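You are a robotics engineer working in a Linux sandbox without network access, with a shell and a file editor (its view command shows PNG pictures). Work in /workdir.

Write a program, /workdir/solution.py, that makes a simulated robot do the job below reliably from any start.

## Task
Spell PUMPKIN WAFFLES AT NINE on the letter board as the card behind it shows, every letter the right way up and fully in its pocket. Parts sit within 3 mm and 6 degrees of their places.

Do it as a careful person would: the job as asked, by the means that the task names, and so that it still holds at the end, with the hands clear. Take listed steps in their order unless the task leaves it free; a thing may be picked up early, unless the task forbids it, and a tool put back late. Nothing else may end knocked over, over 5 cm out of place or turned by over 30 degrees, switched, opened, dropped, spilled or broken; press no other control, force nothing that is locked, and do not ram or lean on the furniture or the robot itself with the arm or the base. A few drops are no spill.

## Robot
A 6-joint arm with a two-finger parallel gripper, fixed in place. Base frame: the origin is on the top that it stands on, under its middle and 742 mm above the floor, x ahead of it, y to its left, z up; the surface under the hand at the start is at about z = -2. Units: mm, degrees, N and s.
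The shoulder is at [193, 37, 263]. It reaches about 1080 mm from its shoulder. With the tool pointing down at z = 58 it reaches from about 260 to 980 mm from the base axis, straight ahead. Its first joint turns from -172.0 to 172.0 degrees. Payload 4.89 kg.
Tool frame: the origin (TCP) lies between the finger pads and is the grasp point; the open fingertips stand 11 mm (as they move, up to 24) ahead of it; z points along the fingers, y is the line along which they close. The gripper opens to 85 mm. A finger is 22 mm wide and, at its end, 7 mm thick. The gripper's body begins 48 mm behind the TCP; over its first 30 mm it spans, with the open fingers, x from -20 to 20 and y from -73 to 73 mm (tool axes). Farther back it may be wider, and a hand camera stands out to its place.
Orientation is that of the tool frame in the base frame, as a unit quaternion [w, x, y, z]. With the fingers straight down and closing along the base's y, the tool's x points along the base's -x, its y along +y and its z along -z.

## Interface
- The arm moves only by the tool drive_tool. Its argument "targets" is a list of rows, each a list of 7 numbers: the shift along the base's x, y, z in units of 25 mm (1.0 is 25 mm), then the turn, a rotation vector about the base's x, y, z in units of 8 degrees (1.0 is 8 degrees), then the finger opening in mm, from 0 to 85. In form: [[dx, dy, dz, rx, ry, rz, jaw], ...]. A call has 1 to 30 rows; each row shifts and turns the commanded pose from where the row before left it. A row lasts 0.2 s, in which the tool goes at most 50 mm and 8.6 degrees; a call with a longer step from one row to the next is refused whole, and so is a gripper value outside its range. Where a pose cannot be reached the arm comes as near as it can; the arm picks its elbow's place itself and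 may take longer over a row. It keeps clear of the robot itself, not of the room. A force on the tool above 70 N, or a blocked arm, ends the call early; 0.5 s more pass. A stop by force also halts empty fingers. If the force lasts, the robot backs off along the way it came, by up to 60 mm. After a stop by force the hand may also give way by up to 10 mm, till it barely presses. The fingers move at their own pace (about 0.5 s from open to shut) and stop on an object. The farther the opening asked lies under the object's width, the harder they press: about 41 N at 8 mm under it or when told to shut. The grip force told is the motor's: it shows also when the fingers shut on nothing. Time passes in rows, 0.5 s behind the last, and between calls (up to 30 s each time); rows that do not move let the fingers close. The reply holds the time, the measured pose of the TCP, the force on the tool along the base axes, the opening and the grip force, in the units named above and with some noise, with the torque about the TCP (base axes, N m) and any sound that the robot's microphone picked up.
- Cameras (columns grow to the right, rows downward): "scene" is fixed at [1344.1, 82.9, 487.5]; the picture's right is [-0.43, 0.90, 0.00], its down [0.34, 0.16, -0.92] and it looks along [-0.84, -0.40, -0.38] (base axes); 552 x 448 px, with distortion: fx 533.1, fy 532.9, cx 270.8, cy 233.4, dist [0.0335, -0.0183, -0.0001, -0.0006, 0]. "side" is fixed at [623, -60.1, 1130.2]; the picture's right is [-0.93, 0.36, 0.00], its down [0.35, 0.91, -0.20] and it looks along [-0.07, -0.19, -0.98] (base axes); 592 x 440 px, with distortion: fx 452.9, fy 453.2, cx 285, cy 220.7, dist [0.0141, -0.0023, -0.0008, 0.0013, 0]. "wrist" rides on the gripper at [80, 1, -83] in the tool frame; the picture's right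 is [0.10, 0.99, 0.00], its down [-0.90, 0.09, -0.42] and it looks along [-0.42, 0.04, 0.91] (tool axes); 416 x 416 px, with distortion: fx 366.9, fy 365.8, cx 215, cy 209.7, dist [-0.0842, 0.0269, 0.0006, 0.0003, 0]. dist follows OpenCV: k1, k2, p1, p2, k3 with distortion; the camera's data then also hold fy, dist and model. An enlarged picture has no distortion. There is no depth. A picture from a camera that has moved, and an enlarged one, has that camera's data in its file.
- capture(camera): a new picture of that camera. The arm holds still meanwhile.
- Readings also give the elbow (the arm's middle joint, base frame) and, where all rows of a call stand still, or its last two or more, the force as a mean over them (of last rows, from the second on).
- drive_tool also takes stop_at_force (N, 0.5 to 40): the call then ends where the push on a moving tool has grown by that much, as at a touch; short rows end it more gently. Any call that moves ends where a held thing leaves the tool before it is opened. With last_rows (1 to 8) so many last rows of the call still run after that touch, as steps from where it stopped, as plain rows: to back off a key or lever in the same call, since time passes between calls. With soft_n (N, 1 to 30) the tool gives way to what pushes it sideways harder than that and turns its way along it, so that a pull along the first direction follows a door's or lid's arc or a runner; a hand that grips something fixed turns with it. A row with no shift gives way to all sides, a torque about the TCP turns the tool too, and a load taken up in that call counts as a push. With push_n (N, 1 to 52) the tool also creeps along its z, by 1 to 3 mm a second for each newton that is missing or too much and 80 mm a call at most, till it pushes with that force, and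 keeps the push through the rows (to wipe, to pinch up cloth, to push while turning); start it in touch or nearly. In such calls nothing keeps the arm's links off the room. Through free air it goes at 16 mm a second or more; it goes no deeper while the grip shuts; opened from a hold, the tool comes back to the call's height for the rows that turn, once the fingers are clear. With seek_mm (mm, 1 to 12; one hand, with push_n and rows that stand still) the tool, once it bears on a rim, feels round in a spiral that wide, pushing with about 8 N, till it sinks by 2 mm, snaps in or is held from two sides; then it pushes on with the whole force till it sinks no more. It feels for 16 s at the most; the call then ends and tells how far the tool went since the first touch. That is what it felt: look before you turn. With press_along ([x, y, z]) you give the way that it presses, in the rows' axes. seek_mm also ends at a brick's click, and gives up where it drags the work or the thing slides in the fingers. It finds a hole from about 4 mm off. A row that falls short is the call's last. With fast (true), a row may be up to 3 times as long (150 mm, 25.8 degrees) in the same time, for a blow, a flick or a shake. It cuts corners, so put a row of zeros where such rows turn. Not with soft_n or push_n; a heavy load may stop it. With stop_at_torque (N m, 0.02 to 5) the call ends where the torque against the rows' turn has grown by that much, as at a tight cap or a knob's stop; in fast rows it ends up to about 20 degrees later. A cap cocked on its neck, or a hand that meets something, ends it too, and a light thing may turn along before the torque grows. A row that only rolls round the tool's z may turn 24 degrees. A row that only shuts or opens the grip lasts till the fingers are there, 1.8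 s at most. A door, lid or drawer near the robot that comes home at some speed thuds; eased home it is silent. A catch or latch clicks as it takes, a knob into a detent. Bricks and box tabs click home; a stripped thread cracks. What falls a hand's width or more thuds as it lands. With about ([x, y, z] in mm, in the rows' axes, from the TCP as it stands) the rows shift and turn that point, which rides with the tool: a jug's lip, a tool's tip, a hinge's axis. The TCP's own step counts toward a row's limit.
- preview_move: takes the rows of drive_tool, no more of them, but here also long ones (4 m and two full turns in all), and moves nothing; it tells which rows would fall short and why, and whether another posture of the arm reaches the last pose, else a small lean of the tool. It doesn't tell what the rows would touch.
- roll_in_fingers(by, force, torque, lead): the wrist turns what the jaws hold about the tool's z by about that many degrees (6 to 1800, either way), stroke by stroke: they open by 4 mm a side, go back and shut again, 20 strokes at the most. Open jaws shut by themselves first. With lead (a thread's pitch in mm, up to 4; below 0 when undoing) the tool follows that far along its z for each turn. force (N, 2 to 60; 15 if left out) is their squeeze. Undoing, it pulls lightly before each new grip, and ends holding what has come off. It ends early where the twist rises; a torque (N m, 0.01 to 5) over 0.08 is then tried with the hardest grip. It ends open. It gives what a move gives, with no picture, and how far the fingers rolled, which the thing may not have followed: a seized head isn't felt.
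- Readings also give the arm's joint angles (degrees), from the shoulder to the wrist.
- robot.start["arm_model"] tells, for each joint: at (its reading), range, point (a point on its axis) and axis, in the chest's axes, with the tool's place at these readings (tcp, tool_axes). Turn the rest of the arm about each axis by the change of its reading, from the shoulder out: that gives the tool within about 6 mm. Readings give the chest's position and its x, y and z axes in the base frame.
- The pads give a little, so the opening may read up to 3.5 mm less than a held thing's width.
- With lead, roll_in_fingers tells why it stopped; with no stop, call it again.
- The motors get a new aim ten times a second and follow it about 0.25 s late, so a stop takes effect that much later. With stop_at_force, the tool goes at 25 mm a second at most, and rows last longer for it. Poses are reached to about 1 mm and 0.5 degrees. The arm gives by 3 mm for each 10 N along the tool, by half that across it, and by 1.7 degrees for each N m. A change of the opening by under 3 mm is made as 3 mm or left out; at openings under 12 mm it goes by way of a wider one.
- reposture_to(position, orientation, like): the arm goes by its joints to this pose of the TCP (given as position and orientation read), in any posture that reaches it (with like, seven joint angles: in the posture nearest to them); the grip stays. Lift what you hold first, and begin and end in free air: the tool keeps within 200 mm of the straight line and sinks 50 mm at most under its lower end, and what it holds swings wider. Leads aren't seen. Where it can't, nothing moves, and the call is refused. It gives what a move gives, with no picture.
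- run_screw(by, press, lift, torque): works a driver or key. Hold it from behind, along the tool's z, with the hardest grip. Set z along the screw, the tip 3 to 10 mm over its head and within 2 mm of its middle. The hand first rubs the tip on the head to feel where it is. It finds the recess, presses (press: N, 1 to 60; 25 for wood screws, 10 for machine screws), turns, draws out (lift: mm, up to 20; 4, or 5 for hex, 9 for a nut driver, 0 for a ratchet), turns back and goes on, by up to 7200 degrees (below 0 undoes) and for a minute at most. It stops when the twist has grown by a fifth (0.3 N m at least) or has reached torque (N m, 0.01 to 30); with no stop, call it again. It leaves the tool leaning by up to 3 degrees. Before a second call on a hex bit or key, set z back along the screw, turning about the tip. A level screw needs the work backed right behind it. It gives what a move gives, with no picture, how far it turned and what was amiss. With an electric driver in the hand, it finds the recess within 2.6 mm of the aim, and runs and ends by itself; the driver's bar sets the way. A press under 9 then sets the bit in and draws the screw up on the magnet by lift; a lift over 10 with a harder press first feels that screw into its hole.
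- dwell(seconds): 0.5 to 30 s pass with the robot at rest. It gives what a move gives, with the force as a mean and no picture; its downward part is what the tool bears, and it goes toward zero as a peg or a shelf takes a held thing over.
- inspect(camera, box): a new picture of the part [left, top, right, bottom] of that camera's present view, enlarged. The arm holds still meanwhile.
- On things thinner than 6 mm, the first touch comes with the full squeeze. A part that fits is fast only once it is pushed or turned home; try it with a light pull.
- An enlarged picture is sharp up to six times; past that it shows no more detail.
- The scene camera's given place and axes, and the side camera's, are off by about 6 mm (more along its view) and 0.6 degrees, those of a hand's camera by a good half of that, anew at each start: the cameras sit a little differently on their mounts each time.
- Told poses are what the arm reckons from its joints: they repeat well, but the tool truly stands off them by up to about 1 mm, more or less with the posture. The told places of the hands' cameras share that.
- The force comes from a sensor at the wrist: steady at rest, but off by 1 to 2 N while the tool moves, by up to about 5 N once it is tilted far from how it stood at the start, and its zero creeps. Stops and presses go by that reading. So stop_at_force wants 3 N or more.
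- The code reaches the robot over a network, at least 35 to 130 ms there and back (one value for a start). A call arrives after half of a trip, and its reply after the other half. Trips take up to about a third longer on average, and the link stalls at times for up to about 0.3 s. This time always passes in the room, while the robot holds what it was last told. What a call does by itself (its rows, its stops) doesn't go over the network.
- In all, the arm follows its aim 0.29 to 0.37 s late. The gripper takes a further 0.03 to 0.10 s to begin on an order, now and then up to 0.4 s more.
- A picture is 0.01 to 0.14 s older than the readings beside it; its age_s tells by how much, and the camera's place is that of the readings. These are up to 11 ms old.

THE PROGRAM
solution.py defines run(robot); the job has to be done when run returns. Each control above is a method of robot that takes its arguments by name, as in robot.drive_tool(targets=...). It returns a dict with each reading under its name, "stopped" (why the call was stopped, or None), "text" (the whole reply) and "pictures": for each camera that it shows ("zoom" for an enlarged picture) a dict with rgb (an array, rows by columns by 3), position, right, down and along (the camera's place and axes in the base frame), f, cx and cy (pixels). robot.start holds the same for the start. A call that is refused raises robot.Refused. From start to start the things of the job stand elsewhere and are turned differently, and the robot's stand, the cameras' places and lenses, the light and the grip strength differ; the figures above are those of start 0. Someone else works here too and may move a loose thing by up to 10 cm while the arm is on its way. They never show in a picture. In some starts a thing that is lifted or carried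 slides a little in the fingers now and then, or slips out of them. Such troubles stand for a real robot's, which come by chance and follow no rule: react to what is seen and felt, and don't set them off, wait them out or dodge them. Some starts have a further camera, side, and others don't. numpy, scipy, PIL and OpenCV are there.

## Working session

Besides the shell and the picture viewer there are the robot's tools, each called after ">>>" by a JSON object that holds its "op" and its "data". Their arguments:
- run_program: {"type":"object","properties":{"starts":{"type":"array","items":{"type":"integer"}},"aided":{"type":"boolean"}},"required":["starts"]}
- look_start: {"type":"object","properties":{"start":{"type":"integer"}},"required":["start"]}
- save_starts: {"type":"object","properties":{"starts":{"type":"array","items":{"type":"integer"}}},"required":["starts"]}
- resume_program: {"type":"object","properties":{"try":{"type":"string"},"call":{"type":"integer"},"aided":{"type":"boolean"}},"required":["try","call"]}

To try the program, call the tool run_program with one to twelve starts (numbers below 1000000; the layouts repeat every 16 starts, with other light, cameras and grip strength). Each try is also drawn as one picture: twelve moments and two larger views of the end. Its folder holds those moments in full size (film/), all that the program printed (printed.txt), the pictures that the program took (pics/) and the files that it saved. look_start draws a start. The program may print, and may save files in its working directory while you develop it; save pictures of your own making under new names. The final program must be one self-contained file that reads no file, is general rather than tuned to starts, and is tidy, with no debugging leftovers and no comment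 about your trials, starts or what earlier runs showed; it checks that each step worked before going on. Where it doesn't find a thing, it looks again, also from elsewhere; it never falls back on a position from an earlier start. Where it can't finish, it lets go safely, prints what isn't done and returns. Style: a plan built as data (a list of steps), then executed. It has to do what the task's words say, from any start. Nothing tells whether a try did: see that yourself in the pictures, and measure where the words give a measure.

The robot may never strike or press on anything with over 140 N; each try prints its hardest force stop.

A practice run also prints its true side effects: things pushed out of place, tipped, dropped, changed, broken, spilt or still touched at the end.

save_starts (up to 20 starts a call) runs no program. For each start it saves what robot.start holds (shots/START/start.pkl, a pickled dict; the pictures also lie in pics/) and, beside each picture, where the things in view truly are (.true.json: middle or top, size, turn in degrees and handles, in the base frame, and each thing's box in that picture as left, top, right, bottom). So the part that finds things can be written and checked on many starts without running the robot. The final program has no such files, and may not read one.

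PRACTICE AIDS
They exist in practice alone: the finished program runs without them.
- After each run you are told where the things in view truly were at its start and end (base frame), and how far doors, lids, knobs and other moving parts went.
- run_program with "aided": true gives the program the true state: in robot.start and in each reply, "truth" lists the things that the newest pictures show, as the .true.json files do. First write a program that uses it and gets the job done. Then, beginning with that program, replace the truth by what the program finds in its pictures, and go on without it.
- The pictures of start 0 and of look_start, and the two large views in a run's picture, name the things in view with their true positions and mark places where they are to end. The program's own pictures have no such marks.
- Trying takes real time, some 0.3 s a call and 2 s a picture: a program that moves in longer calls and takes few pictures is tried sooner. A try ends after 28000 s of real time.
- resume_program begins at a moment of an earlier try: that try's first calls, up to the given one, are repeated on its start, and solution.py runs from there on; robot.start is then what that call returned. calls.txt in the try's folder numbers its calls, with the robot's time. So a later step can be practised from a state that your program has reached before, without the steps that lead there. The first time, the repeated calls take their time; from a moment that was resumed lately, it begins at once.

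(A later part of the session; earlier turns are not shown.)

```bash
cd /workdir; ls; ls src dev runs; cat src/p1_head.py
```

```text
dev
pics
runs
shots
solution.py
src
start0
dev:
b1.py
b2.py
c1.py
g1.py
g1b.py
g2.py
glyphs.pkl
glyphs.txt
layouts.pkl
lib.py
m.png
m_scene0.png
m_scene1.png
m_side0.png
m_side1.png
m_wrist0.png
m_wrist1.png
mont.py
q1.py
t1.py
x0.npy

runs:
002_start9
004_start0
005_start0
006_start0
007_start0

src:
p1_head.py
p2_vision.py
"""Spell PUMPKIN WAFFLES AT NINE on the letter board.

The board, the card, the wall and the tiles are found by fitting their shapes to pictures.
Each tile is pinched by its upper and lower edge, measured in the fingers, lined up with its
pocket and lowered until it bears on the pocket's floor. A tile that can't be taken that way
is first set down on a free spot, face up. Units: mm, degrees, N. Poses are 4 x 4 matrices.
"""
from collections import Counter, namedtuple
from dataclasses import dataclass
from itertools import product

import cv2
import numpy as np
from numpy.linalg import inv, norm
from scipy.optimize import minimize
from scipy.spatial import Delaunay
from scipy.spatial.transform import Rotation

# ------------------------------------------------------------------ the things of the job

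TEXT = ("PUMPKIN", "WAFFLES", "AT NINE")

# A tile's frame: origin in its middle, y up the letter, z out of the lettered face.
TILE = np.array([16.0, 20.0, 9.0])      # half sizes
TILE_BEVEL = 1.8

# The board's frame: origin in the middle of its top, y up the slope, z out of the top.
PITCH = np.array([38.0, 67.0])
POCKET = np.array([16.65, 20.6])        # half sizes
POCKET_DEPTH = 7.0
PANEL = np.array([141.5, 104.5])        # half sizes inside the wooden frame
BOARD = np.array([151.5, 114.5])        # half sizes outside it
BOARD_SLOPE = 12.0
BOARD_HEIGHT = 50.5                     # of its origin over the table

# The card's frame: origin in the middle of its grid of letters, z out of its front.
CARD_PITCH = np.array([36.6, 48.4])
CARD_SLOPE = 61.5
CARD_HEIGHT = 91.0

# Outlines of the printed letters in tenths of a mm, with the ink on the left hand.
GLYPHS = {
    "A": "-105,-106 -61,-106 -42,-49 40,-49 59,-106 103,-106 25,108 -27,108 / -32,-17 -1,75 "
         "30,-17",
    "E": "90,-105 90,-71 -40,-71 -40,-15 74,-15 74,19 -40,19 -40,74 84,75 84,109 -84,109 "
         "-84,-106",
    "F": "-75,-105 -30,-105 -30,-26 80,-26 80,8 -30,8 -30,75 83,75 83,109 -75,109",
    "I": "21,108 -24,109 -24,-106 21,-106",
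    "K": "108,-106 9,18 101,109 49,109 -48,11 -48,109 -92,109 -92,-105 -48,-105 -48,-27 -21,-7 "
         "56,-106",
    "L": "86,-106 86,-71 -29,-71 -29,109 -74,109 -74,-106",
    "M": "99,98 44,98 0,-45 -45,98 -99,98 -99,-96 -64,-96 -64,58 -15,-96 14,-96 63,58 63,-96 "
         "99,-96",
    "N": "90,109 50,109 52,-55 -42,109 -93,109 -93,-105 -53,-105 -54,57 38,-105 90,-105",
    "O": "69,88 51,98 30,106 -6,109 -34,105 -55,97 -72,86 -87,71 -101,43 -105,17 -105,-14 "
         "-97,-48 -86,-67 -70,-85 -42,-100 -14,-105 10,-105 30,-102 49,-95 67,-85 81,-70 91,-55 "
         "99,-34 103,-10 103,19 95,52 83,73 / -47,57 -28,70 -2,75 20,72 34,64 45,54 55,37 60,13 "
         "60,-7 55,-32 43,-55 22,-69 -7,-72 -27,-67 -44,-55 -57,-34 -62,-9 -62,13 -59,34",
    "P": "-84,-105 -40,-105 -40,-29 21,-29 42,-26 64,-16 78,-3 86,10 91,29 91,55 84,76 69,94 "
         "47,104 23,109 -84,109 / 17,75 34,69 43,60 47,49 47,32 41,18 32,10 17,5 -40,5 -40,75",
    "R": "104,-105 46,-17 74,-4 89,18 93,35 94,53 90,70 81,86 63,100 34,109 -94,109 -94,-105 "
         "-50,-105 -49,-24 4,-24 54,-105 / -49,10 -49,75 21,75 36,69 46,59 49,47 47,29 39,18 "
         "30,13 15,10",
    "S": "-69,-89 -51,-98 -27,-105 14,-106 50,-98 68,-88 79,-76 86,-60 88,-38 85,-21 78,-8 66,3 "
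         "46,13 -24,30 -37,39 -41,48 -41,60 -35,70 -22,76 -4,79 15,77 26,72 35,64 41,52 83,58 "
         "74,81 58,98 28,108 -17,109 -53,101 -74,84 -82,66 -84,46 -80,30 -73,16 -61,6 -42,-4 "
         "27,-20 41,-30 46,-41 45,-53 40,-63 28,-69 12,-73 -13,-73 -31,-68 -44,-58 -52,-42 "
         "-94,-49 -85,-71",
    "T": "91,109 -93,109 -93,74 -23,74 -23,-106 21,-106 21,74 91,74",
    "U": "91,109 47,109 47,-24 45,-38 40,-50 30,-62 19,-68 4,-71 -13,-71 -29,-66 -40,-56 -48,-42 "
         "-50,-24 -50,109 -94,109 -94,-41 -84,-69 -67,-89 -38,-102 -10,-106 14,-105 45,-97 "
         "63,-87 75,-75 86,-55 91,-30",
    "W": "-118,86 -75,-84 -33,-83 -2,49 28,-83 70,-83 114,86 79,86 49,-49 18,86 -22,86 -52,-50 "
         "-83,86",
}
TWO_WAY = "INO"     # letters that read the same upside down

Slot = namedtuple("Slot", "letter row column")
SLOTS = [Slot(letter, row, column)
         for row, line in enumerate(TEXT) for column, letter in enumerate(line)]


class Setback(Exception):
    """A step did not work out."""


# ------------------------------------------------------------------ geometry

def frame(position=(0, 0, 0), axes=np.eye(3)):
    """A pose, or a stack of poses, from positions and axes (as columns)."""
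    position, axes = np.asarray(position, float), np.asarray(axes, float)
    pose = np.zeros(np.broadcast_shapes(position.shape[:-1], axes.shape[:-2]) + (4, 4))
    pose[..., :3, :3], pose[..., :3, 3], pose[..., 3, 3] = axes, position, 1
    return pose


def shift(x=0.0, y=0.0, z=0.0):
    return frame(np.stack(np.broadcast_arrays(x, y, z), -1))


def turn(x=0.0, y=0.0, z=0.0):
    vector = np.stack(np.broadcast_arrays(x, y, z), -1).astype(float)
    return frame(axes=Rotation.from_rotvec(vector, degrees=True).as_matrix())


def nudge(change):
    return shift(*change[:3]) @ turn(*change[3:])


def offset(origin, pose):
    """The shift and the rotation vector that lead from one pose to another, in its axes."""
    step = inv(origin) @ pose
    return np.r_[step[:3, 3], Rotation.from_matrix(step[:3, :3]).as_rotvec(degrees=True)]


def apply(pose, points):
    points = np.asarray(points, float)
    return points @ np.swapaxes(pose[..., :3, :3], -1, -2) + pose[..., None, :3, 3]


def place(pose):
    return pose[..., :3, 3]


def heading(pose):
    return np.degrees(np.arctan2(pose[1, 0], pose[0, 0]))


def upright(pose, height):
    """The level frame under a pose."""
    return shift(pose[0, 3], pose[1, 3], height) @ turn(z=heading(pose))


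def unit(vectors):
    return vectors / np.maximum(norm(vectors, axis=-1, keepdims=True), 1e-9)


def grid(*axes):
    return np.stack(np.meshgrid(*axes, indexing="ij"), -1).reshape(-1, len(axes)).astype(float)


def box(pose, low, high):
    """A box between two corners given in a frame, as (pose of its middle, half sizes)."""
    low, high = np.array(low, float), np.array(high, float)
    return pose @ shift(*(low + high) / 2), np.abs(high - low) / 2


def distance(solid, points):
    """How far points lie outside a box; negative inside."""
    pose, half = solid
    beyond = np.abs((points - place(pose)) @ pose[:3, :3]) - half
    return norm(np.maximum(beyond, 0), axis=-1) + np.minimum(beyond.max(-1), 0)


def hidden(solids, eye, points):
    """Which points have one of the boxes between them and the eye."""
    covered = np.zeros(points.shape[:-1], bool)
    for pose, half in solids:
        start = (eye - place(pose)) @ pose[:3, :3]
        ray = (points - eye) @ pose[:3, :3] + 1e-9
        first, second = (-half - start) / ray, (half - start) / ray
        enter, leave = np.minimum(first, second).max(-1), np.maximum(first, second).min(-1)
        covered |= (enter < leave) & (enter < 1) & (leave > 0)
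    return covered


def seat(slot):
    """The pose of a tile that sits in a slot's pocket, in the board's frame."""
    return shift(*PITCH * (slot.column - 3, 1 - slot.row), TILE[2] - POCKET_DEPTH)
```

```bash
cd /workdir; cat src/p2_vision.py
```

```text
# ------------------------------------------------------------------ pictures

class View:
    """A picture with its camera; `blinds` are the boxes of the hand that stand in the way."""

    def __init__(self, picture, mount=np.eye(4), blinds=()):
        axes = np.column_stack([picture[name] for name in ("right", "down", "along")])
        self.told = frame(picture["position"], Rotation.from_matrix(axes).as_matrix())
        self.pose = self.told @ mount
        self.blinds = list(blinds)
        self.focal = np.array([picture["f"], picture.get("fy", picture["f"])], float)
        self.centre = np.array([picture["cx"], picture["cy"]], float)
        self.dist = np.array(picture.get("dist", np.zeros(5)), float)
        self.rgb = np.asarray(picture["rgb"], np.float32)
        self.grey = self.rgb.mean(2)
        self.blue = np.ascontiguousarray(self.rgb[..., 2])
        self.size = np.array(self.grey.shape[::-1])

    @property
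    def eye(self):
        return place(self.pose)

    def project(self, points, pose=None):
        pose = self.pose if pose is None else pose
        local = (points - place(pose)) @ pose[:3, :3]
        depth = np.maximum(local[..., 2], 1e-3)
        x, y = local[..., 0] / depth, local[..., 1] / depth
        k1, k2, p1, p2, k3 = self.dist
        r = np.minimum(x * x + y * y, 1.2)
        radial = 1 + r * (k1 + r * (k2 + r * k3))
        a, b = np.clip(x, -1, 1), np.clip(y, -1, 1)
        bent = np.stack([x * radial + 2 * p1 * a * b + p2 * (r + 2 * a * a),
                         y * radial + 2 * p2 * a * b + p1 * (r + 2 * b * b)], -1)
        return bent * self.focal + self.centre

    def onto(self, pixels, plane):
        """Where the rays through pixels meet the xy plane of a frame."""
        matrix = np.array([[self.focal[0], 0, self.centre[0]],
                           [0, self.focal[1], self.centre[1]], [0, 0, 1]])
        flat = cv2.undistortPoints(np.asarray(pixels, float).reshape(-1, 1, 2), matrix, self.dist)
        rays = np.c_[flat[:, 0], np.ones(len(flat))] @ self.pose[:3, :3].T
        normal = plane[:3, 2]
        reach = (place(plane) - self.eye) @ normal / np.minimum(rays @ normal, -1e-6)
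        return self.eye + rays * reach[:, None]

    def inside(self, pixels, margin=2):
        return ((pixels >= margin) & (pixels <= self.size - 1 - margin)).all(-1)

    def shows(self, points, solids=()):
        return (self.inside(self.project(points))
                & ~hidden([*self.blinds, *solids], self.eye, points))

    def grain(self, point):
        """The size of a pixel at a point, in mm."""
        return norm(point - self.eye, axis=-1) / self.focal[0]


def sample(image, pixels, method=cv2.INTER_LINEAR):
    table = np.clip(pixels, -5, 5000).astype(np.float32).reshape(-1, pixels.shape[-2], 2)
    values = cv2.remap(image, table, None, method, borderMode=cv2.BORDER_REPLICATE)
    return values.reshape(pixels.shape[:-1] + image.shape[2:])


def blur(image, sigma):
    return cv2.GaussianBlur(image, (0, 0), max(float(sigma), 0.1))


def likeness(values, shades, weights=None):
    """The weighted correlation of sampled values with expected shades, along the last axis."""
    weights = np.ones(values.shape, np.float32) if weights is None else weights.astype(np.float32)
    total = weights.sum(-1, keepdims=True) + 1e-6
    a = values - (values * weights).sum(-1, keepdims=True) / total
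    b = shades - (shades * weights).sum(-1, keepdims=True) / total
    spread = (a * a * weights).sum(-1) * (b * b * weights).sum(-1)
    return (a * b * weights).sum(-1) / np.sqrt(spread + 1e-6)


# ------------------------------------------------------------------ fitting outlines

# Points on edges, each with its tangent; seen from the front, the darker side is to the left.
Outline = namedtuple("Outline", "points tangents")
Traces = namedtuple("Traces", "points pixels normals tried")


def outline(loops, spacing, z=0.0, trim=0.0):
    points, tangents = [], []
    for loop in loops:
        for start, end in zip(loop, np.roll(loop, -1, 0)):
            length = norm(end - start)
            count = max(1, round((length - 2 * trim) / spacing))
            for along in trim + (np.arange(count) + 0.5) / count * (length - 2 * trim):
                points.append([*start + (end - start) * along / length, z])
                tangents.append([*(end - start) / length, 0])
    return Outline(np.array(points), np.array(tangents))


def joined(*outlines):
    return Outline(*(np.vstack(parts) for parts in zip(*outlines)))


def moved(pose, edges):
    return Outline(apply(pose, edges.points), edges.tangents @ pose[:3, :3].T)


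def rectangle(half):
    return np.array([[-1, -1], [1, -1], [1, 1], [-1, 1]]) * half


def silhouette(pose, eye):
    """The outer edge of a tile as seen from the eye, in the tile's frame."""
    eye = apply(inv(pose), [eye])[0]
    points, tangents = [], []
    for axis, first, second in product(range(3), (-1, 1), (-1, 1)):
        a, b = (axis + 1) % 3, (axis + 2) % 3
        if (first * eye[a] > TILE[a]) == (second * eye[b] > TILE[b]):
            continue
        core, tangent = np.zeros(3), np.eye(3)[axis]
        core[a], core[b] = first * (TILE[a] - TILE_BEVEL), second * (TILE[b] - TILE_BEVEL)
        outward = unit(np.cross(eye - core, tangent))
        side = np.sign(outward[a] * first + outward[b] * second)
        for along in np.arange(3 - TILE[axis], TILE[axis] - 2.9, 2.0):
            points.append(core + side * outward * TILE_BEVEL + tangent * along)
            tangents.append(side * tangent)
    return Outline(np.array(points), np.array(tangents))


def trace(view, image, pose, edges, reach, solids=()):
    """Look for each edge point in the image, up to `reach` mm across its edge."""
    points, tangents = moved(pose, edges)
    shown = view.shows(points, solids)
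    if shown.sum() < 8:
        return Traces(np.zeros((0, 3)), np.zeros((0, 2)), np.zeros((0, 2)), 0)
    points, tangents = points[shown], tangents[shown]
    pixels = view.project(points)
    along = unit(view.project(points + 0.1 * tangents) - pixels)
    normals = np.c_[-along[:, 1], along[:, 0]]
    span = np.maximum(reach / view.grain(points), 1.6)
    steps = np.linspace(-1, 1, 21) * span[:, None]
    ahead, behind = (sample(image, pixels[:, None] + (steps + d)[..., None] * normals[:, None],
                            cv2.INTER_CUBIC) for d in (0.8, -0.8))
    rise = ahead - behind
    rows, peak = np.arange(len(points)), np.clip(rise.argmax(1), 1, 19)
    before, best, after = (rise[rows, peak + k] for k in (-1, 0, 1))
    found = (best >= np.maximum(before, after)) & (best > 2.5 + 0.04 * ahead[rows, peak])
    finer = 0.5 * (before - after) / np.minimum(before - 2 * best + after, -1e-6)
    pixels = pixels + (steps[rows, peak] + finer * span / 10)[:, None] * normals
    return Traces(edges.points[shown][found], pixels[found], normals[found], int(shown.sum()))


def misses(view, pose, traces, camera=None):
    """How many pixels each traced edge lies off the model."""
    pixels = view.project(apply(pose, traces.points), camera)
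    return ((pixels - traces.pixels) * traces.normals).sum(1)


def solve(residuals, spreads, scale):
    """Robust least squares, with a prior of the given spreads about zero."""
    spreads = np.asarray(spreads, float)
    change = np.zeros(len(spreads))
    errors = residuals(change)
    slopes = np.column_stack([(residuals(step) - errors) / 0.01
                              for step in 0.01 * np.eye(len(spreads))])
    for width in scale * np.array([3, 2, 1.4, 1, 1]):
        weighted = slopes.T / (1 + (errors / width) ** 2)
        change -= np.linalg.solve(weighted @ slopes + np.diag(spreads ** -2),
                                  weighted @ errors + change * spreads ** -2)
        errors = residuals(change)
    return change


Fit = namedtuple("Fit", "pose support error traces")


def fit(view, image, pose, edges_at, spreads, reaches, solids=()):
    """Draw a model onto the edges in a picture. `support` is the share of them that agree."""
    for reach in reaches:
        traces = trace(view, image, pose, edges_at(pose), reach, solids)
        if len(traces.points) < 8:
            return Fit(pose, 0.0, np.inf, traces)
        scale = max(0.3, 0.2 * reach / view.grain(place(pose)))
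        pose = pose @ nudge(solve(lambda d: misses(view, pose @ nudge(d), traces), spreads, scale))
    errors = np.abs(misses(view, pose, traces))
    return Fit(pose, (errors < 0.8).sum() / traces.tried, np.minimum(errors, 0.8).mean(), traces)


# ------------------------------------------------------------------ reading tiles

def paint(image, loops, origin, scale, shade):
    """Fill outlines, given in mm about a pixel, into an image whose rows run along y."""
    corners = [np.round((loop * scale + origin) * 16).astype(np.int32) for loop in loops]
    cv2.fillPoly(image, corners, shade, shift=4)


class Glyph:
    """A letter's outline, and its shades at the points of FACE."""

    def __init__(self, text):
        self.loops = [np.array([pair.split(",") for pair in loop.split()], float) / 10
                      for loop in text.split("/")]
        self.edges = outline(self.loops, 1.3, TILE[2])
        ink = np.zeros((441, 441), np.float32)
        paint(ink, self.loops, 220, 10, 1.0)
        self.middle = (np.argwhere(ink).mean(0)[::-1] - 220) / 10
        self.soft, self.sharp = (-sample(blur(ink, sigma), FACE[:, :2] * 10 + 220)
                                 for sigma in (11, 6))


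FACE = grid(np.linspace(-13.5, 13.5, 23), np.linspace(-16.5, 16.5, 27), [TILE[2]])
FONT = {letter: Glyph(text) for letter, text in GLYPHS.items()}
ANGLES = np.arange(0, 360, 6.0)
PROBES = np.array([apply(turn(z=ANGLES), FACE - [*glyph.middle, 0])[..., :2]
                   for glyph in FONT.values()], np.float32)
LEVEL = (20, 20, 0.02, 0.02, 0.02, 20)      # spreads for a tile that lies flat on a known plane
FREE = (20, 20, 20, 20, 20, 20)


@dataclass(eq=False)
class Tile:
    letter: str         # empty while its lettered face has not been seen
    pose: np.ndarray
    grain: float        # of the picture it was measured in
    score: float = 0.0

    @property
    def solid(self):
        return self.pose, TILE


def fit_tile(view, letter, pose, spreads, reaches=(2.0, 1.2, 0.7)):
    def edges_at(at):
        return joined(FONT[letter].edges, silhouette(at, view.eye))

    result = fit(view, view.blue, pose, edges_at, spreads, reaches)
    points = apply(result.pose, FACE)
    image = blur(view.grey, 0.45 / view.grain(place(pose)))
    shown = view.shows(points)
    score = likeness(sample(image, view.project(points)), FONT[letter].sharp, shown)
    return Tile(letter, result.pose, view.grain(place(pose)), score * (shown.mean() > 0.75)), result


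def read(view, plane, spreads):
    """Read the letter whose ink is centred on the origin of a frame, in its xy plane."""
    patch = apply(plane, grid(np.arange(-32, 32.0), np.arange(-32, 32.0), [0]))
    image = blur(view.grey, 0.8 / view.grain(place(plane)))
    patch = np.ascontiguousarray(sample(image, view.project(patch)).reshape(64, 64).T)
    scores = likeness(sample(patch, PROBES + 32),
                      np.array([glyph.soft for glyph in FONT.values()])[:, None])
    readings = []
    for index in np.argsort(-scores.max(1))[:3]:
        letter, best = list(FONT)[index], scores[index].argmax()
        for step in (best, (best + len(ANGLES) // 2) % len(ANGLES)):
            if scores[index, step] > max(0.55, scores.max() - 0.12):
                pose = plane @ turn(z=ANGLES[step]) @ shift(*-FONT[letter].middle, -TILE[2])
                readings.append(fit_tile(view, letter, pose, spreads)[0])
    best = max(readings, key=lambda tile: tile.score, default=None)
    return best if best and best.score > 0.86 else None


def ink_blots(view, nearest):
    """The pixels of each dark patch that lies within something bright."""
    size = 2 * int(6 * view.focal[0] / nearest) + 1
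    grey = blur(view.grey, 0.5)
    paper = cv2.morphologyEx(grey, cv2.MORPH_CLOSE, np.ones((size, size), np.uint8))
    for level in (0.55, 0.78):
        ink = (grey < level * paper) & (paper > 45)
        count, labels, stats, _ = cv2.connectedComponentsWithStats(ink.astype(np.uint8), None, 4)
        for label in range(1, count):
            left, top, width, height, area = stats[label]
            if area >= 20 and max(width, height) < 3.2 * size:
                rows, columns = np.nonzero(labels[top:top + height, left:left + width] == label)
                yield np.c_[columns + left, rows + top]


def read_blot(view, pixels, plane, spreads):
    """Read a blot as a letter that lies in the given plane, if it has the size of one."""
    points = view.onto(pixels, plane)
    middle = points.mean(0)
    if not 7.5 < norm(points - middle, axis=1).max() < 21 or view.grain(middle) > 1.9:
        return None
    return read(view, frame(middle, plane[:3, :3]), spreads)


# ------------------------------------------------------------------ finding board, card and wall

Pattern = namedtuple("Pattern", "image slope height")
PATTERN_ORIGIN = np.array([190, 160])


def board_pattern():
    image = np.ones(2 * PATTERN_ORIGIN[::-1], np.float32)
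    paint(image, [rectangle(PANEL)], PATTERN_ORIGIN, 1, 0.0)
    return Pattern(image, BOARD_SLOPE, BOARD_HEIGHT), (BOARD + 20, BOARD + 20)


def card_pattern():
    image = np.ones(2 * PATTERN_ORIGIN[::-1], np.float32)
    paint(image, [rectangle((134.5, 78))], PATTERN_ORIGIN, 1, 0.0)
    for slot in SLOTS:
        if slot.letter in FONT:
            middle = PATTERN_ORIGIN + CARD_PITCH * (slot.column - 3, 1 - slot.row)
            paint(image, [rectangle((16, 20.5))], middle, 1, 1.0)
            paint(image, FONT[slot.letter].loops, middle, 1.05, 0.0)
    return Pattern(image, CARD_SLOPE, CARD_HEIGHT), ((148, 86), (148, 95))


def locate(view, model, level, spots, solids=()):
    """The pose at which a flat pattern best matches the picture, and its likeness.

    `spots` holds the rows (x, y, heading) to begin from.
    """
    pattern, (low, high) = model
    image = np.log(view.rgb[..., 0] + 20)
    grain = view.grain(np.r_[spots[:, :2].mean(0), level])

    def pose_at(spot):
        x, y, angle = np.moveaxis(spot, -1, 0)
        return shift(x, y, level + pattern.height) @ turn(z=angle) @ turn(x=pattern.slope)

    def scorer(sigma, count):
        points = np.random.default_rng(0).uniform(np.negative(low), high, (count, 2))
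        shades = sample(blur(pattern.image, sigma), points + PATTERN_ORIGIN)
        soft = blur(image, 0.8 * sigma / grain)

        def score(spot):
            world = apply(pose_at(spot), np.c_[points, np.zeros(count)])
            pixels = view.project(world)
            shown = view.inside(pixels) & ~hidden([*view.blinds, *solids], view.eye, world)
            share = np.minimum(shown.mean(-1) / 0.6, 1)
            return likeness(sample(soft, pixels), shades, shown) * share
        return score

    rough, fine = scorer(8, 260), scorer(3, 1500)
    scores = np.concatenate([rough(part) for part in np.array_split(spots, len(spots) // 2000 + 1)])
    starts = []
    for spot in spots[np.argsort(-scores)[:400]]:
        if len(starts) < 5 and all(norm((spot - other) * (1, 1, 2)) > 30 for other in starts):
            starts.append(spot)
    results = []
    for spot in starts:
        for score, step in ((rough, 6), (fine, 3)):
            simplex = spot + step * np.vstack([np.zeros(3), np.eye(3)])
            result = minimize(lambda s: -score(s), spot, method="Nelder-Mead",
                              options=dict(initial_simplex=simplex, xatol=0.3, fatol=1e-3))
            spot = result.x
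        results.append((pose_at(spot), -result.fun))
    return max(results, key=lambda result: result[1])


def locate_wall(views, level, card, solids):
    """The table's back edge, where wood meets the pale wall, as a frame with y into the wall."""
    along = np.arange(-640, 641, 16.0)
    across = np.arange(40, 261, 2.0)
    points = grid(across, along, [0])[:, [1, 0, 2]].reshape(len(across), len(along), 3)
    woods = [blur((view.rgb[..., 0] - view.blue) / (view.rgb[..., 0] + view.blue + 10), 1)
             for view in views]
    best = (-np.inf, None)
    for angle in np.arange(-22, 22.1, 0.5):
        base = upright(card, level) @ turn(z=angle)
        world = apply(base, points.reshape(-1, 3)).reshape(points.shape)
        drops, counts = 0, 0
        for view, wood in zip(views, woods):
            values, shown = sample(wood, view.project(world)), view.shows(world, solids)
            shown = shown[:-8] & shown[8:]
            drops = drops + (np.clip(values[:-8] - values[8:], -0.1, 0.2) * shown).sum(1)
            counts = counts + shown.sum(1)
        scores = np.convolve(drops / (counts + 10), np.ones(5) / 5, "same")
        if scores.max() > best[0]:
            best = scores.max(), base @ shift(y=across[scores.argmax() + 4])
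    return best[1], best[0]
```

```bash
cd /workdir; cat dev/lib.py; cat dev/mont.py; cat dev/t1.py
```

```text
import numpy as np, cv2, pickle
from scipy.spatial.transform import Rotation as Rot
def qmat(q): return Rot.from_quat([q[1],q[2],q[3],q[0]]).as_matrix()
def Rz(a): return Rot.from_euler('z',a,degrees=True).as_matrix()
DOWN=np.diag([-1.,1.,-1.])
class Cam:
    def __init__(s,p):
        s.rgb=p.get('rgb'); s.pos=np.array(p['position'],float)
        s.R=np.array([p['right'],p['down'],p['along']],float)
        u,_,v=np.linalg.svd(s.R); s.R=u@v
        s.K=np.array([[p['f'],0,p['cx']],[0,p.get('fy',p['f']),p['cy']],[0,0,1.]])
        s.dist=np.array(p.get('dist',np.zeros(5)),float)
    def proj(s,P):
        P=np.asarray(P,float); c=(P-s.pos)@s.R.T
        x=c[...,0]/c[...,2]; y=c[...,1]/c[...,2]; k1,k2,p1,p2,k3=s.dist
        r=x*x+y*y; g=1+r*(k1+r*(k2+r*k3))
        u=x*g+2*p1*x*y+p2*(r+2*x*x); v=y*g+p1*(r+2*y*y)+2*p2*x*y
        return np.stack([u*s.K[0,0]+s.K[0,2],v*s.K[1,1]+s.K[1,2]],-1)
    def rays(s,uv):
        n=cv2.undistortPoints(np.asarray(uv,float).reshape(-1,1,2),s.K,s.dist).reshape(-1,2)
        return np.c_[n,np.ones(len(n))]@s.R
    def atz(s,uv,z):
        d=s.rays(uv); return s.pos+d*((z-s.pos[2])/d[:,2:])
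class Arm:
    verbose=False
    def __init__(s,robot):
        s.r=robot; s.log=[]; s.last=robot.start; s.p=np.array(s.last['position'],float); s.R=qmat(s.last['orientation']); s.jaw=85
    def note(s,tag,r):
        s.log.append((tag,r)); s.last=r; return r
    def go(s,p,R=None,jaw=None,step=45,n=1,hold=1,**kw):
        R=s.R if R is None else R; jaw=s.jaw if jaw is None else jaw
        d=np.array(p,float)-s.p; w=Rot.from_matrix(R@s.R.T).as_rotvec(degrees=True)
        n=max(n,int(np.ceil(np.linalg.norm(d)/step)),int(np.ceil(np.linalg.norm(w)/8.4)))
        rows=[[*(q/25),*(w/n/8),jaw] for q in np.diff(np.round(np.outer(np.arange(n+1),d)/n,1),axis=0)]+[[0,0,0,0,0,0,jaw]]*hold
        for i in range(0,len(rows),30):
            r=s.r.drive_tool(targets=[[float(x) for x in a] for a in rows[i:i+30]],**kw)
        s.p=np.array(p,float); s.R=R; s.jaw=jaw
        e=Rot.from_matrix(qmat(r['orientation'])@R.T).as_rotvec(degrees=True)
        if s.verbose: print('go',np.round(p,1),'err',np.round(np.array(r['position'])-p,1),np.round(e,2),'F',r['force'],'w',r['grip_width'],r['grip_force'],'J',r['joint angles'],r['stopped'],'t',r['clock'],list(r.get('pictures',{})))
        return s.note('go',r)
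    def cap(s,c='wrist'): return s.note('cap',s.r.capture(camera=c))
    def zoom(s,box,c='wrist'): return s.note('zoom',s.r.inspect(camera=c,box=box))
    def save(s): pickle.dump([('start',s.r.start)]+s.log,open('log.pkl','wb'))
O=np.array([60.,0,263])
def ik(p,R):
    z=R[:,2]; W2=p-242*z; d=W2-O; rho=np.hypot(*d[:2])
    if rho<135: return None
    a=np.arctan2(d[1],d[0])-np.arcsin(134/rho); e=np.array([np.cos(a),np.sin(a),0]); l=np.array([-e[1],e[0],0])
    k=np.cross(l,z); k/=np.linalg.norm(k); W1=W2+100*k; r=(W1-O)@e; h=W1[2]-O[2]; D=np.hypot(r,h)
    c=(D*D-425**2-392**2)/(2*425*392)
    if abs(c)>1: return None
    j2=np.pi/2-np.arctan2(h,r)-np.arccos((425**2+D*D-392**2)/(2*425*D))
    return np.degrees([a,j2,np.arccos(c),np.arctan2(np.cross(k,R[:,0])@z,k@R[:,0])])
import sys,pickle,numpy as np,cv2
def mont(ims,cols,scale=1,labels=None):
    ims=[cv2.resize(i,None,fx=scale,fy=scale,interpolation=cv2.INTER_CUBIC if scale>1 else cv2.INTER_AREA) if scale!=1 else i for i in ims]
    ims=[np.dstack([i]*3) if i.ndim==2 else i for i in ims]
    h=max(i.shape[0] for i in ims); w=max(i.shape[1] for i in ims)
    M=np.zeros((h*((len(ims)+cols-1)//cols),w*cols,3),np.uint8)
    for k,i in enumerate(ims):
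        M[k//cols*h:k//cols*h+i.shape[0],k%cols*w:k%cols*w+i.shape[1]]=i
        cv2.putText(M,str(labels[k] if labels else k),(k%cols*w+3,k//cols*h+14),0,.5,(255,0,0),1,cv2.LINE_AA)
    cv2.imwrite('/workdir/dev/m.png',M[...,::-1])
if __name__=='__main__':
    L=pickle.load(open(sys.argv[1]+'/log.pkl','rb'))
    P=[(k,p['rgb']) for k,(t,r) in enumerate(L) if t!='start' for p in r.get('pictures',{}).values()]
    if len(sys.argv)>3: P=P[int(sys.argv[2]):int(sys.argv[3])]
    mont([p for k,p in P],int(sys.argv[4]) if len(sys.argv)>4 else 5,labels=[k for k,p in P])
import sys,pickle,time,json; sys.path.insert(0,'dev')
exec(open('src/p1_head.py').read()+open('src/p2_vision.py').read())
from mont import mont
np.set_printoptions(suppress=True,precision=1,linewidth=200)
ims=[]; out={}
for i in list(range(32))+[1000,1001,50003,777777]:
    s=pickle.load(open(f'shots/{i}/start.pkl','rb')); tr=json.load(open(f'shots/{i}/pics/000_scene.true.json'))['things']
    lev=tr[0]['foot_top_z'][0]; line=f'{i}'
    for cam in ('scene','side'):
        if cam not in s['pictures']: continue
        v=View(s['pictures'][cam]); t=time.time()
        b,sb=locate(v,board_pattern(),-5,grid(np.arange(250,900,25),np.arange(-700,500,25),np.arange(0,360,15)))
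        line+=f' | {cam} {place(b)[:2]} {heading(b):.0f} {sb:.2f} {time.time()-t:.1f}s'
        if cam=='side' and i<32:
            sp=[]
            for a in range(0,360,6):
                for u,w in grid(np.arange(-160,161,10),np.arange(220,400,10)):
                    if abs((a-heading(b)+90)%180-90)<50: sp.append([*apply(shift(*place(b))@turn(z=a),[[u,w,0]])[0,:2],a])
            c,sc=locate(v,card_pattern(),lev,np.array(sp))
            w,sw=locate_wall([v],lev,c,[box(c,(-155,-110,-60),(155,125,0))])
            P=apply(inv(w),[t['centre'] for t in tr]); bb=offset(w,upright(b,lev)); cc=offset(w,upright(c,lev))
            line+=f' card {sc:.2f} wall {sw:.2f} card@{cc[[1,5]]} board@{bb[[0,1,5]]} tiles x {P[:,0].min():.0f}..{P[:,0].max():.0f} y {P[:,1].min():.0f}..{P[:,1].max():.0f}'
            if sc>.5 and sw>.08 and (i%16 not in out or sc>out[i%16][-1]): out[i%16]=(b,c,w,lev,sc)
            im=s['pictures'][cam]['rgb'].copy()
            for T,h in ((b,BOARD),(c,(134,78)),(w,(600,0))): cv2.polylines(im,[v.project(apply(T,np.c_[rectangle(h),np.zeros(4)])).round().astype(np.int32)],True,(255,0,0),1)
            ims.append(im)
    print(line)
pickle.dump(out,open('dev/layouts.pkl','wb')); print(sorted(out))
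mont(ims[:16],4,.7)
```

View /workdir/start0/pics/000_scene.png

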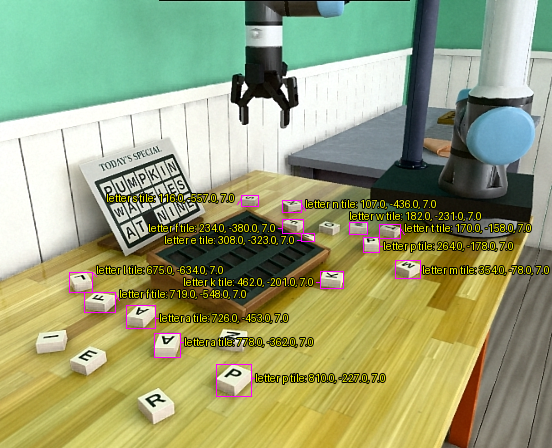

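```bash
cd /workdir; python3 dev/mont.py runs/005_start0 0 20 5; cat dev/b2.py | head -80; cat solution.py
```

```text
import sys; sys.path.insert(0,'dev')
from lib import *; from mont import mont
from scipy.optimize import least_squares
from scipy.ndimage import map_coordinates, gaussian_filter
import copy
L=pickle.load(open('runs/005_start0/log.pkl','rb'))
ks=[2,4,6,10,12,14,16,18,20,22,24,28,30,32,34,36,38,40]
C={k:Cam(list(L[k][1]['pictures'].values())[0]) for k in ks}
G={k:gaussian_filter(np.log(C[k].rgb.astype(float).mean(2)+12),.6) for k in ks}
def cor(c,h):
    d=copy.copy(c); d.pos=c.pos+h[:3]@c.R; d.R=Rot.from_rotvec(h[3:6],degrees=True).as_matrix().T@c.R; return d
def frame(x): return np.array(x[:3]),Rz(x[3])@Rot.from_euler('xy',x[4:6],degrees=True).as_matrix()
# samples: col,row,sx,sy (side), t
S=np.array([(c,r,nx,ny,t) for c in range(-3,4) for r in (-1,0,1) for nx,ny in ((1,0),(-1,0),(0,1),(0,-1)) for t in (-10,-5,0,5,10)],float)
def pts(d):
    px,py,w,h=d
    return np.c_[S[:,0]*px+S[:,2]*w/2+np.abs(S[:,3])*S[:,4],S[:,1]*py+S[:,3]*h/2+np.abs(S[:,2])*S[:,4],0*S[:,0]]
N=np.c_[S[:,2:4],0*S[:,0]]
x=np.r_[499.5,-369.5,44,170,12,0, np.zeros(6), 38,68,33.5,41.5]
def measure(x,k,rng):
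    o,R=frame(x); c=cor(C[k],x[6:12]); P=o+pts(x[12:16])@R.T; n=N@R.T
    ts=np.linspace(-rng,rng,41)
    uv=c.proj(P[:,None]+ts[None,:,None]*n[:,None])
    v=map_coordinates(G[k],[uv[...,1],uv[...,0]],order=3,cval=np.nan)
    g=np.gradient(v,ts,axis=1); ok=np.isfinite(g).all(1); g=np.nan_to_num(g)
    i=g.argmax(1); ok&=(i>1)&(i<39); i=np.clip(i,1,39); a,b,cc=[g[np.arange(len(g)),i+j] for j in (-1,0,1)]
    t=ts[i]+(ts[1]-ts[0])*.5*(a-cc)/(a-2*b+cc-1e-9)
    view=(c.pos-P); view/=np.linalg.norm(view,axis=1)[:,None]; s=(view*n).sum(1)
    ok&=b>.06
    if L[k][0]=='cap': ok&=uv[:,20,1]<250
    q=c.proj(P+t[:,None]*n); tg=c.proj(P+t[:,None]*n+np.cross(n,R[:,2])*.1)-q; m=np.c_[tg[:,1],-tg[:,0]]; m/=np.linalg.norm(m,axis=1)[:,None]
    m*=np.sign(((c.proj(P+t[:,None]*n+.1*n)-q)*m).sum(1))[:,None]
    return np.flatnonzero(ok),q[ok],m[ok],t[ok],s[ok],b[ok]
def res(x,M):
    o,R=frame(x); P=o+pts(x[12:16])@R.T
    return np.concatenate([((cor(C[k],x[6:12]).proj(P[m[0]])-m[1])*m[2]).sum(1)*np.linalg.norm(C[k].pos-o)/C[k].K[0,0] for k,m in M.items()])
for rng in (7,5,4,3,2,2,1.5,1.5):
    M={k:measure(x,k,rng) for k in ks}
    r=least_squares(res,x,args=(M,),loss='cauchy',f_scale=rng/5); x=r.x
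    print(rng,x.round(2),np.median(np.abs(r.fun)).round(3),len(r.fun))
for k in ks:
    i,q,m,t,s,b=measure(x,k,2); 
    print(k,[ (np.round(np.median(t[w]),2),np.round(np.median(s[w]),2),int(w.sum())) if w.any() else None for n in ((1,0),(-1,0),(0,1),(0,-1)) for w in [(S[i,2]==n[0])&(S[i,3]==n[1])]].__repr__().replace('np.float64',''))
np.save('dev/x0.npy',x)
def rect(c,x,res=1,W=170,H=130,c0=(0,0)):
    o,R=frame(x); u,v=np.meshgrid(np.arange(-W,W,res)+c0[0],np.arange(H,-H,-res)+c0[1])
    uv=cor(c,x[6:12]).proj(o+u[...,None]*R[:,0]+v[...,None]*R[:,1]).astype(np.float32)
    im=np.clip(255*(cv2.remap(c.rgb,uv[...,0],uv[...,1],cv2.INTER_CUBIC)/255.)**.6,0,255).astype(np.uint8)
    for p in pts(x[12:16]): cv2.circle(im,(int(round((p[0]-c0[0]+W)/res)),int(round((H-p[1]+c0[1])/res))),1,(255,0,0),-1)
    return im
mont([rect(C[24],x,.1,40,30,(57,0)),rect(C[40],x,.1,40,30,(-57,0)),rect(C[20],x,.1,40,30,(114,80)),rect(C[22],x,.1,40,30,(-114,-80))],2)
import numpy as np, cv2, pickle
from scipy.spatial.transform import Rotation as Rot
def qmat(q): return Rot.from_quat([q[1],q[2],q[3],q[0]]).as_matrix()
def Rz(a): return Rot.from_euler('z',a,degrees=True).as_matrix()
DOWN=np.diag([-1.,1.,-1.])
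class Cam:
    def __init__(s,p):
        s.rgb=p.get('rgb'); s.pos=np.array(p['position'],float)
        s.R=np.array([p['right'],p['down'],p['along']],float)
        u,_,v=np.linalg.svd(s.R); s.R=u@v
        s.K=np.array([[p['f'],0,p['cx']],[0,p.get('fy',p['f']),p['cy']],[0,0,1.]])
        s.dist=np.array(p.get('dist',np.zeros(5)),float)
    def proj(s,P):
        P=np.asarray(P,float); c=(P-s.pos)@s.R.T
        x=c[...,0]/c[...,2]; y=c[...,1]/c[...,2]; k1,k2,p1,p2,k3=s.dist
        r=x*x+y*y; g=1+r*(k1+r*(k2+r*k3))
        u=x*g+2*p1*x*y+p2*(r+2*x*x); v=y*g+p1*(r+2*y*y)+2*p2*x*y
        return np.stack([u*s.K[0,0]+s.K[0,2],v*s.K[1,1]+s.K[1,2]],-1)
    def rays(s,uv):
        n=cv2.undistortPoints(np.asarray(uv,float).reshape(-1,1,2),s.K,s.dist).reshape(-1,2)
        return np.c_[n,np.ones(len(n))]@s.R
    def atz(s,uv,z):
        d=s.rays(uv); return s.pos+d*((z-s.pos[2])/d[:,2:])
class Arm:
    verbose=False
    def __init__(s,robot):
        s.r=robot; s.log=[]; s.last=robot.start; s.p=np.array(s.last['position'],float); s.R=qmat(s.last['orientation']); s.jaw=85
    def note(s,tag,r):
        s.log.append((tag,r)); s.last=r; return r
    def go(s,p,R=None,jaw=None,step=45,n=1,hold=1,**kw):
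        R=s.R if R is None else R; jaw=s.jaw if jaw is None else jaw
        d=np.array(p,float)-s.p; w=Rot.from_matrix(R@s.R.T).as_rotvec(degrees=True)
        n=max(n,int(np.ceil(np.linalg.norm(d)/step)),int(np.ceil(np.linalg.norm(w)/8.4)))
        rows=[[*(q/25),*(w/n/8),jaw] for q in np.diff(np.round(np.outer(np.arange(n+1),d)/n,1),axis=0)]+[[0,0,0,0,0,0,jaw]]*hold
        for i in range(0,len(rows),30):
            r=s.r.drive_tool(targets=[[float(x) for x in a] for a in rows[i:i+30]],**kw)
        s.p=np.array(p,float); s.R=R; s.jaw=jaw
        e=Rot.from_matrix(qmat(r['orientation'])@R.T).as_rotvec(degrees=True)
        if s.verbose: print('go',np.round(p,1),'err',np.round(np.array(r['position'])-p,1),np.round(e,2),'F',r['force'],'w',r['grip_width'],r['grip_force'],'J',r['joint angles'],r['stopped'],'t',r['clock'],list(r.get('pictures',{})))
        return s.note('go',r)
    def cap(s,c='wrist'): return s.note('cap',s.r.capture(camera=c))
    def zoom(s,box,c='wrist'): return s.note('zoom',s.r.inspect(camera=c,box=box))
    def save(s): pickle.dump([('start',s.r.start)]+s.log,open('log.pkl','wb'))
O=np.array([60.,0,263])
def ik(p,R):
    z=R[:,2]; W2=p-242*z; d=W2-O; rho=np.hypot(*d[:2])
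    if rho<135: return None
    a=np.arctan2(d[1],d[0])-np.arcsin(134/rho); e=np.array([np.cos(a),np.sin(a),0]); l=np.array([-e[1],e[0],0])
    k=np.cross(l,z); k/=np.linalg.norm(k); W1=W2+100*k; r=(W1-O)@e; h=W1[2]-O[2]; D=np.hypot(r,h)
    c=(D*D-425**2-392**2)/(2*425*392)
    if abs(c)>1: return None
    j2=np.pi/2-np.arctan2(h,r)-np.arccos((425**2+D*D-392**2)/(2*425*D))
    return np.degrees([a,j2,np.arccos(c),np.arctan2(np.cross(k,R[:,0])@z,k@R[:,0])])
def run(robot):
    a=Arm(robot)
    B=Rz(170.31)@Rot.from_euler('xy',[11.94,.11],degrees=True).as_matrix(); bo=np.array([499.31,-371.64,48.45])
    def raw(d,jaw=None,n=1,**kw):
        r=robot.drive_tool(targets=[[*map(float,q/25),0,0,0,a.jaw if jaw is None else jaw] for q in np.diff(np.round(np.outer(np.arange(n+1),d)/n,1),axis=0)],**kw); a.note('raw',r); return r
    try:
        a.go([400,-150,200],Rz(-111)@DOWN,jaw=50); a.go([354,-78,80])
        for i in range(3):
            t=[t for t in a.cap()['truth'] if 'letter m' in t['name']][0]; print(t)
            p=np.array([t['centre'][0]+.6,t['centre'][1]+.3,31]); R=Rz(t['yaw'])@DOWN
            a.go(p+[0,0,25*(2-i)],R)
        r=a.go(a.p,jaw=25); g=np.array(a.last['position']); a.cap(); print('grip',g,r['grip_width'])
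        if r['grip_width']<35: return
        a.go([354.6,-77.7,150]); a.go([450,-300,150],Rz(-50)@DOWN)
        R=B@Rz(180)@DOWN; h=g[2]+2   # TCP above the tile's bottom
        def hover(u,v,z): return bo+B@[u,v,z+h]
        a.go(hover(0,0,20),R); a.cap()
        loc=lambda r:((np.array(r['position'])-bo)@B-[0,0,h]).round(1)
        def sync(r): a.p=np.array(r['position'])
        for u,v in [(0,0),(.5,0),(1,0),(1.5,0),(2.5,0),(-.5,0),(-1,0),(-1.5,0),(0,.5),(0,1),(0,1.5),(0,-.5),(0,-1),(0,-1.5)]:
            a.go(hover(u,v,3),hold=0); l0=loc(a.last); t=a.last['clock']
            r=raw(B@[0,0,-14],n=7,stop_at_force=6)
            print('TRY',(u,v),l0,'->',loc(r),(np.array(r['force'])@B).round(1),r['moment'],(r['stopped'] or '')[:16],round(r['clock']-t,1),r['grip_width'])
            sync(r); a.go(hover(*loc(r)[:2],8),hold=0)
        a.cap()
        for u,v in [(1.5,0),(-1.5,1.5),(0,-2.5),(1,1),(-2,-1)]:
            a.go(hover(u,v,2),hold=0); r=raw(B@[0,0,-14],n=7,stop_at_force=4); l0=loc(a.last); t=a.last['clock']
            r=raw([0,0,0],n=3,push_n=8,seek_mm=4)
            print('SEEK',(u,v),l0,'->',loc(r),(np.array(r['force'])@B).round(1),r['stopped'],r['clock']-t,r.get('mean force'),r['orientation'])
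            sync(r); a.go(hover(*loc(r)[:2],8),hold=0); a.cap()
        a.go(hover(0,0,3),hold=0); r=raw(B@[0,0,-14],n=7,stop_at_force=5); print(loc(r)); a.cap()
        if loc(r)[2]>-4: r=raw([0,0,0],n=3,push_n=8,seek_mm=4); print(loc(r))
        for d in ([1,0,0],[0,1,0]):
          for s in (1,1,1,-1,-1,-1,-1,-1,-1,1,1,1):
            r=raw(B@d*s); print('SIDE',loc(r),(np.array(r['force'])@B).round(1))
        raw([0,0,0],jaw=48,n=2); a.jaw=48; raw(B@[0,0,40]); a.cap(); a.zoom([150,200,350,330],'scene')
    finally: a.save()
```

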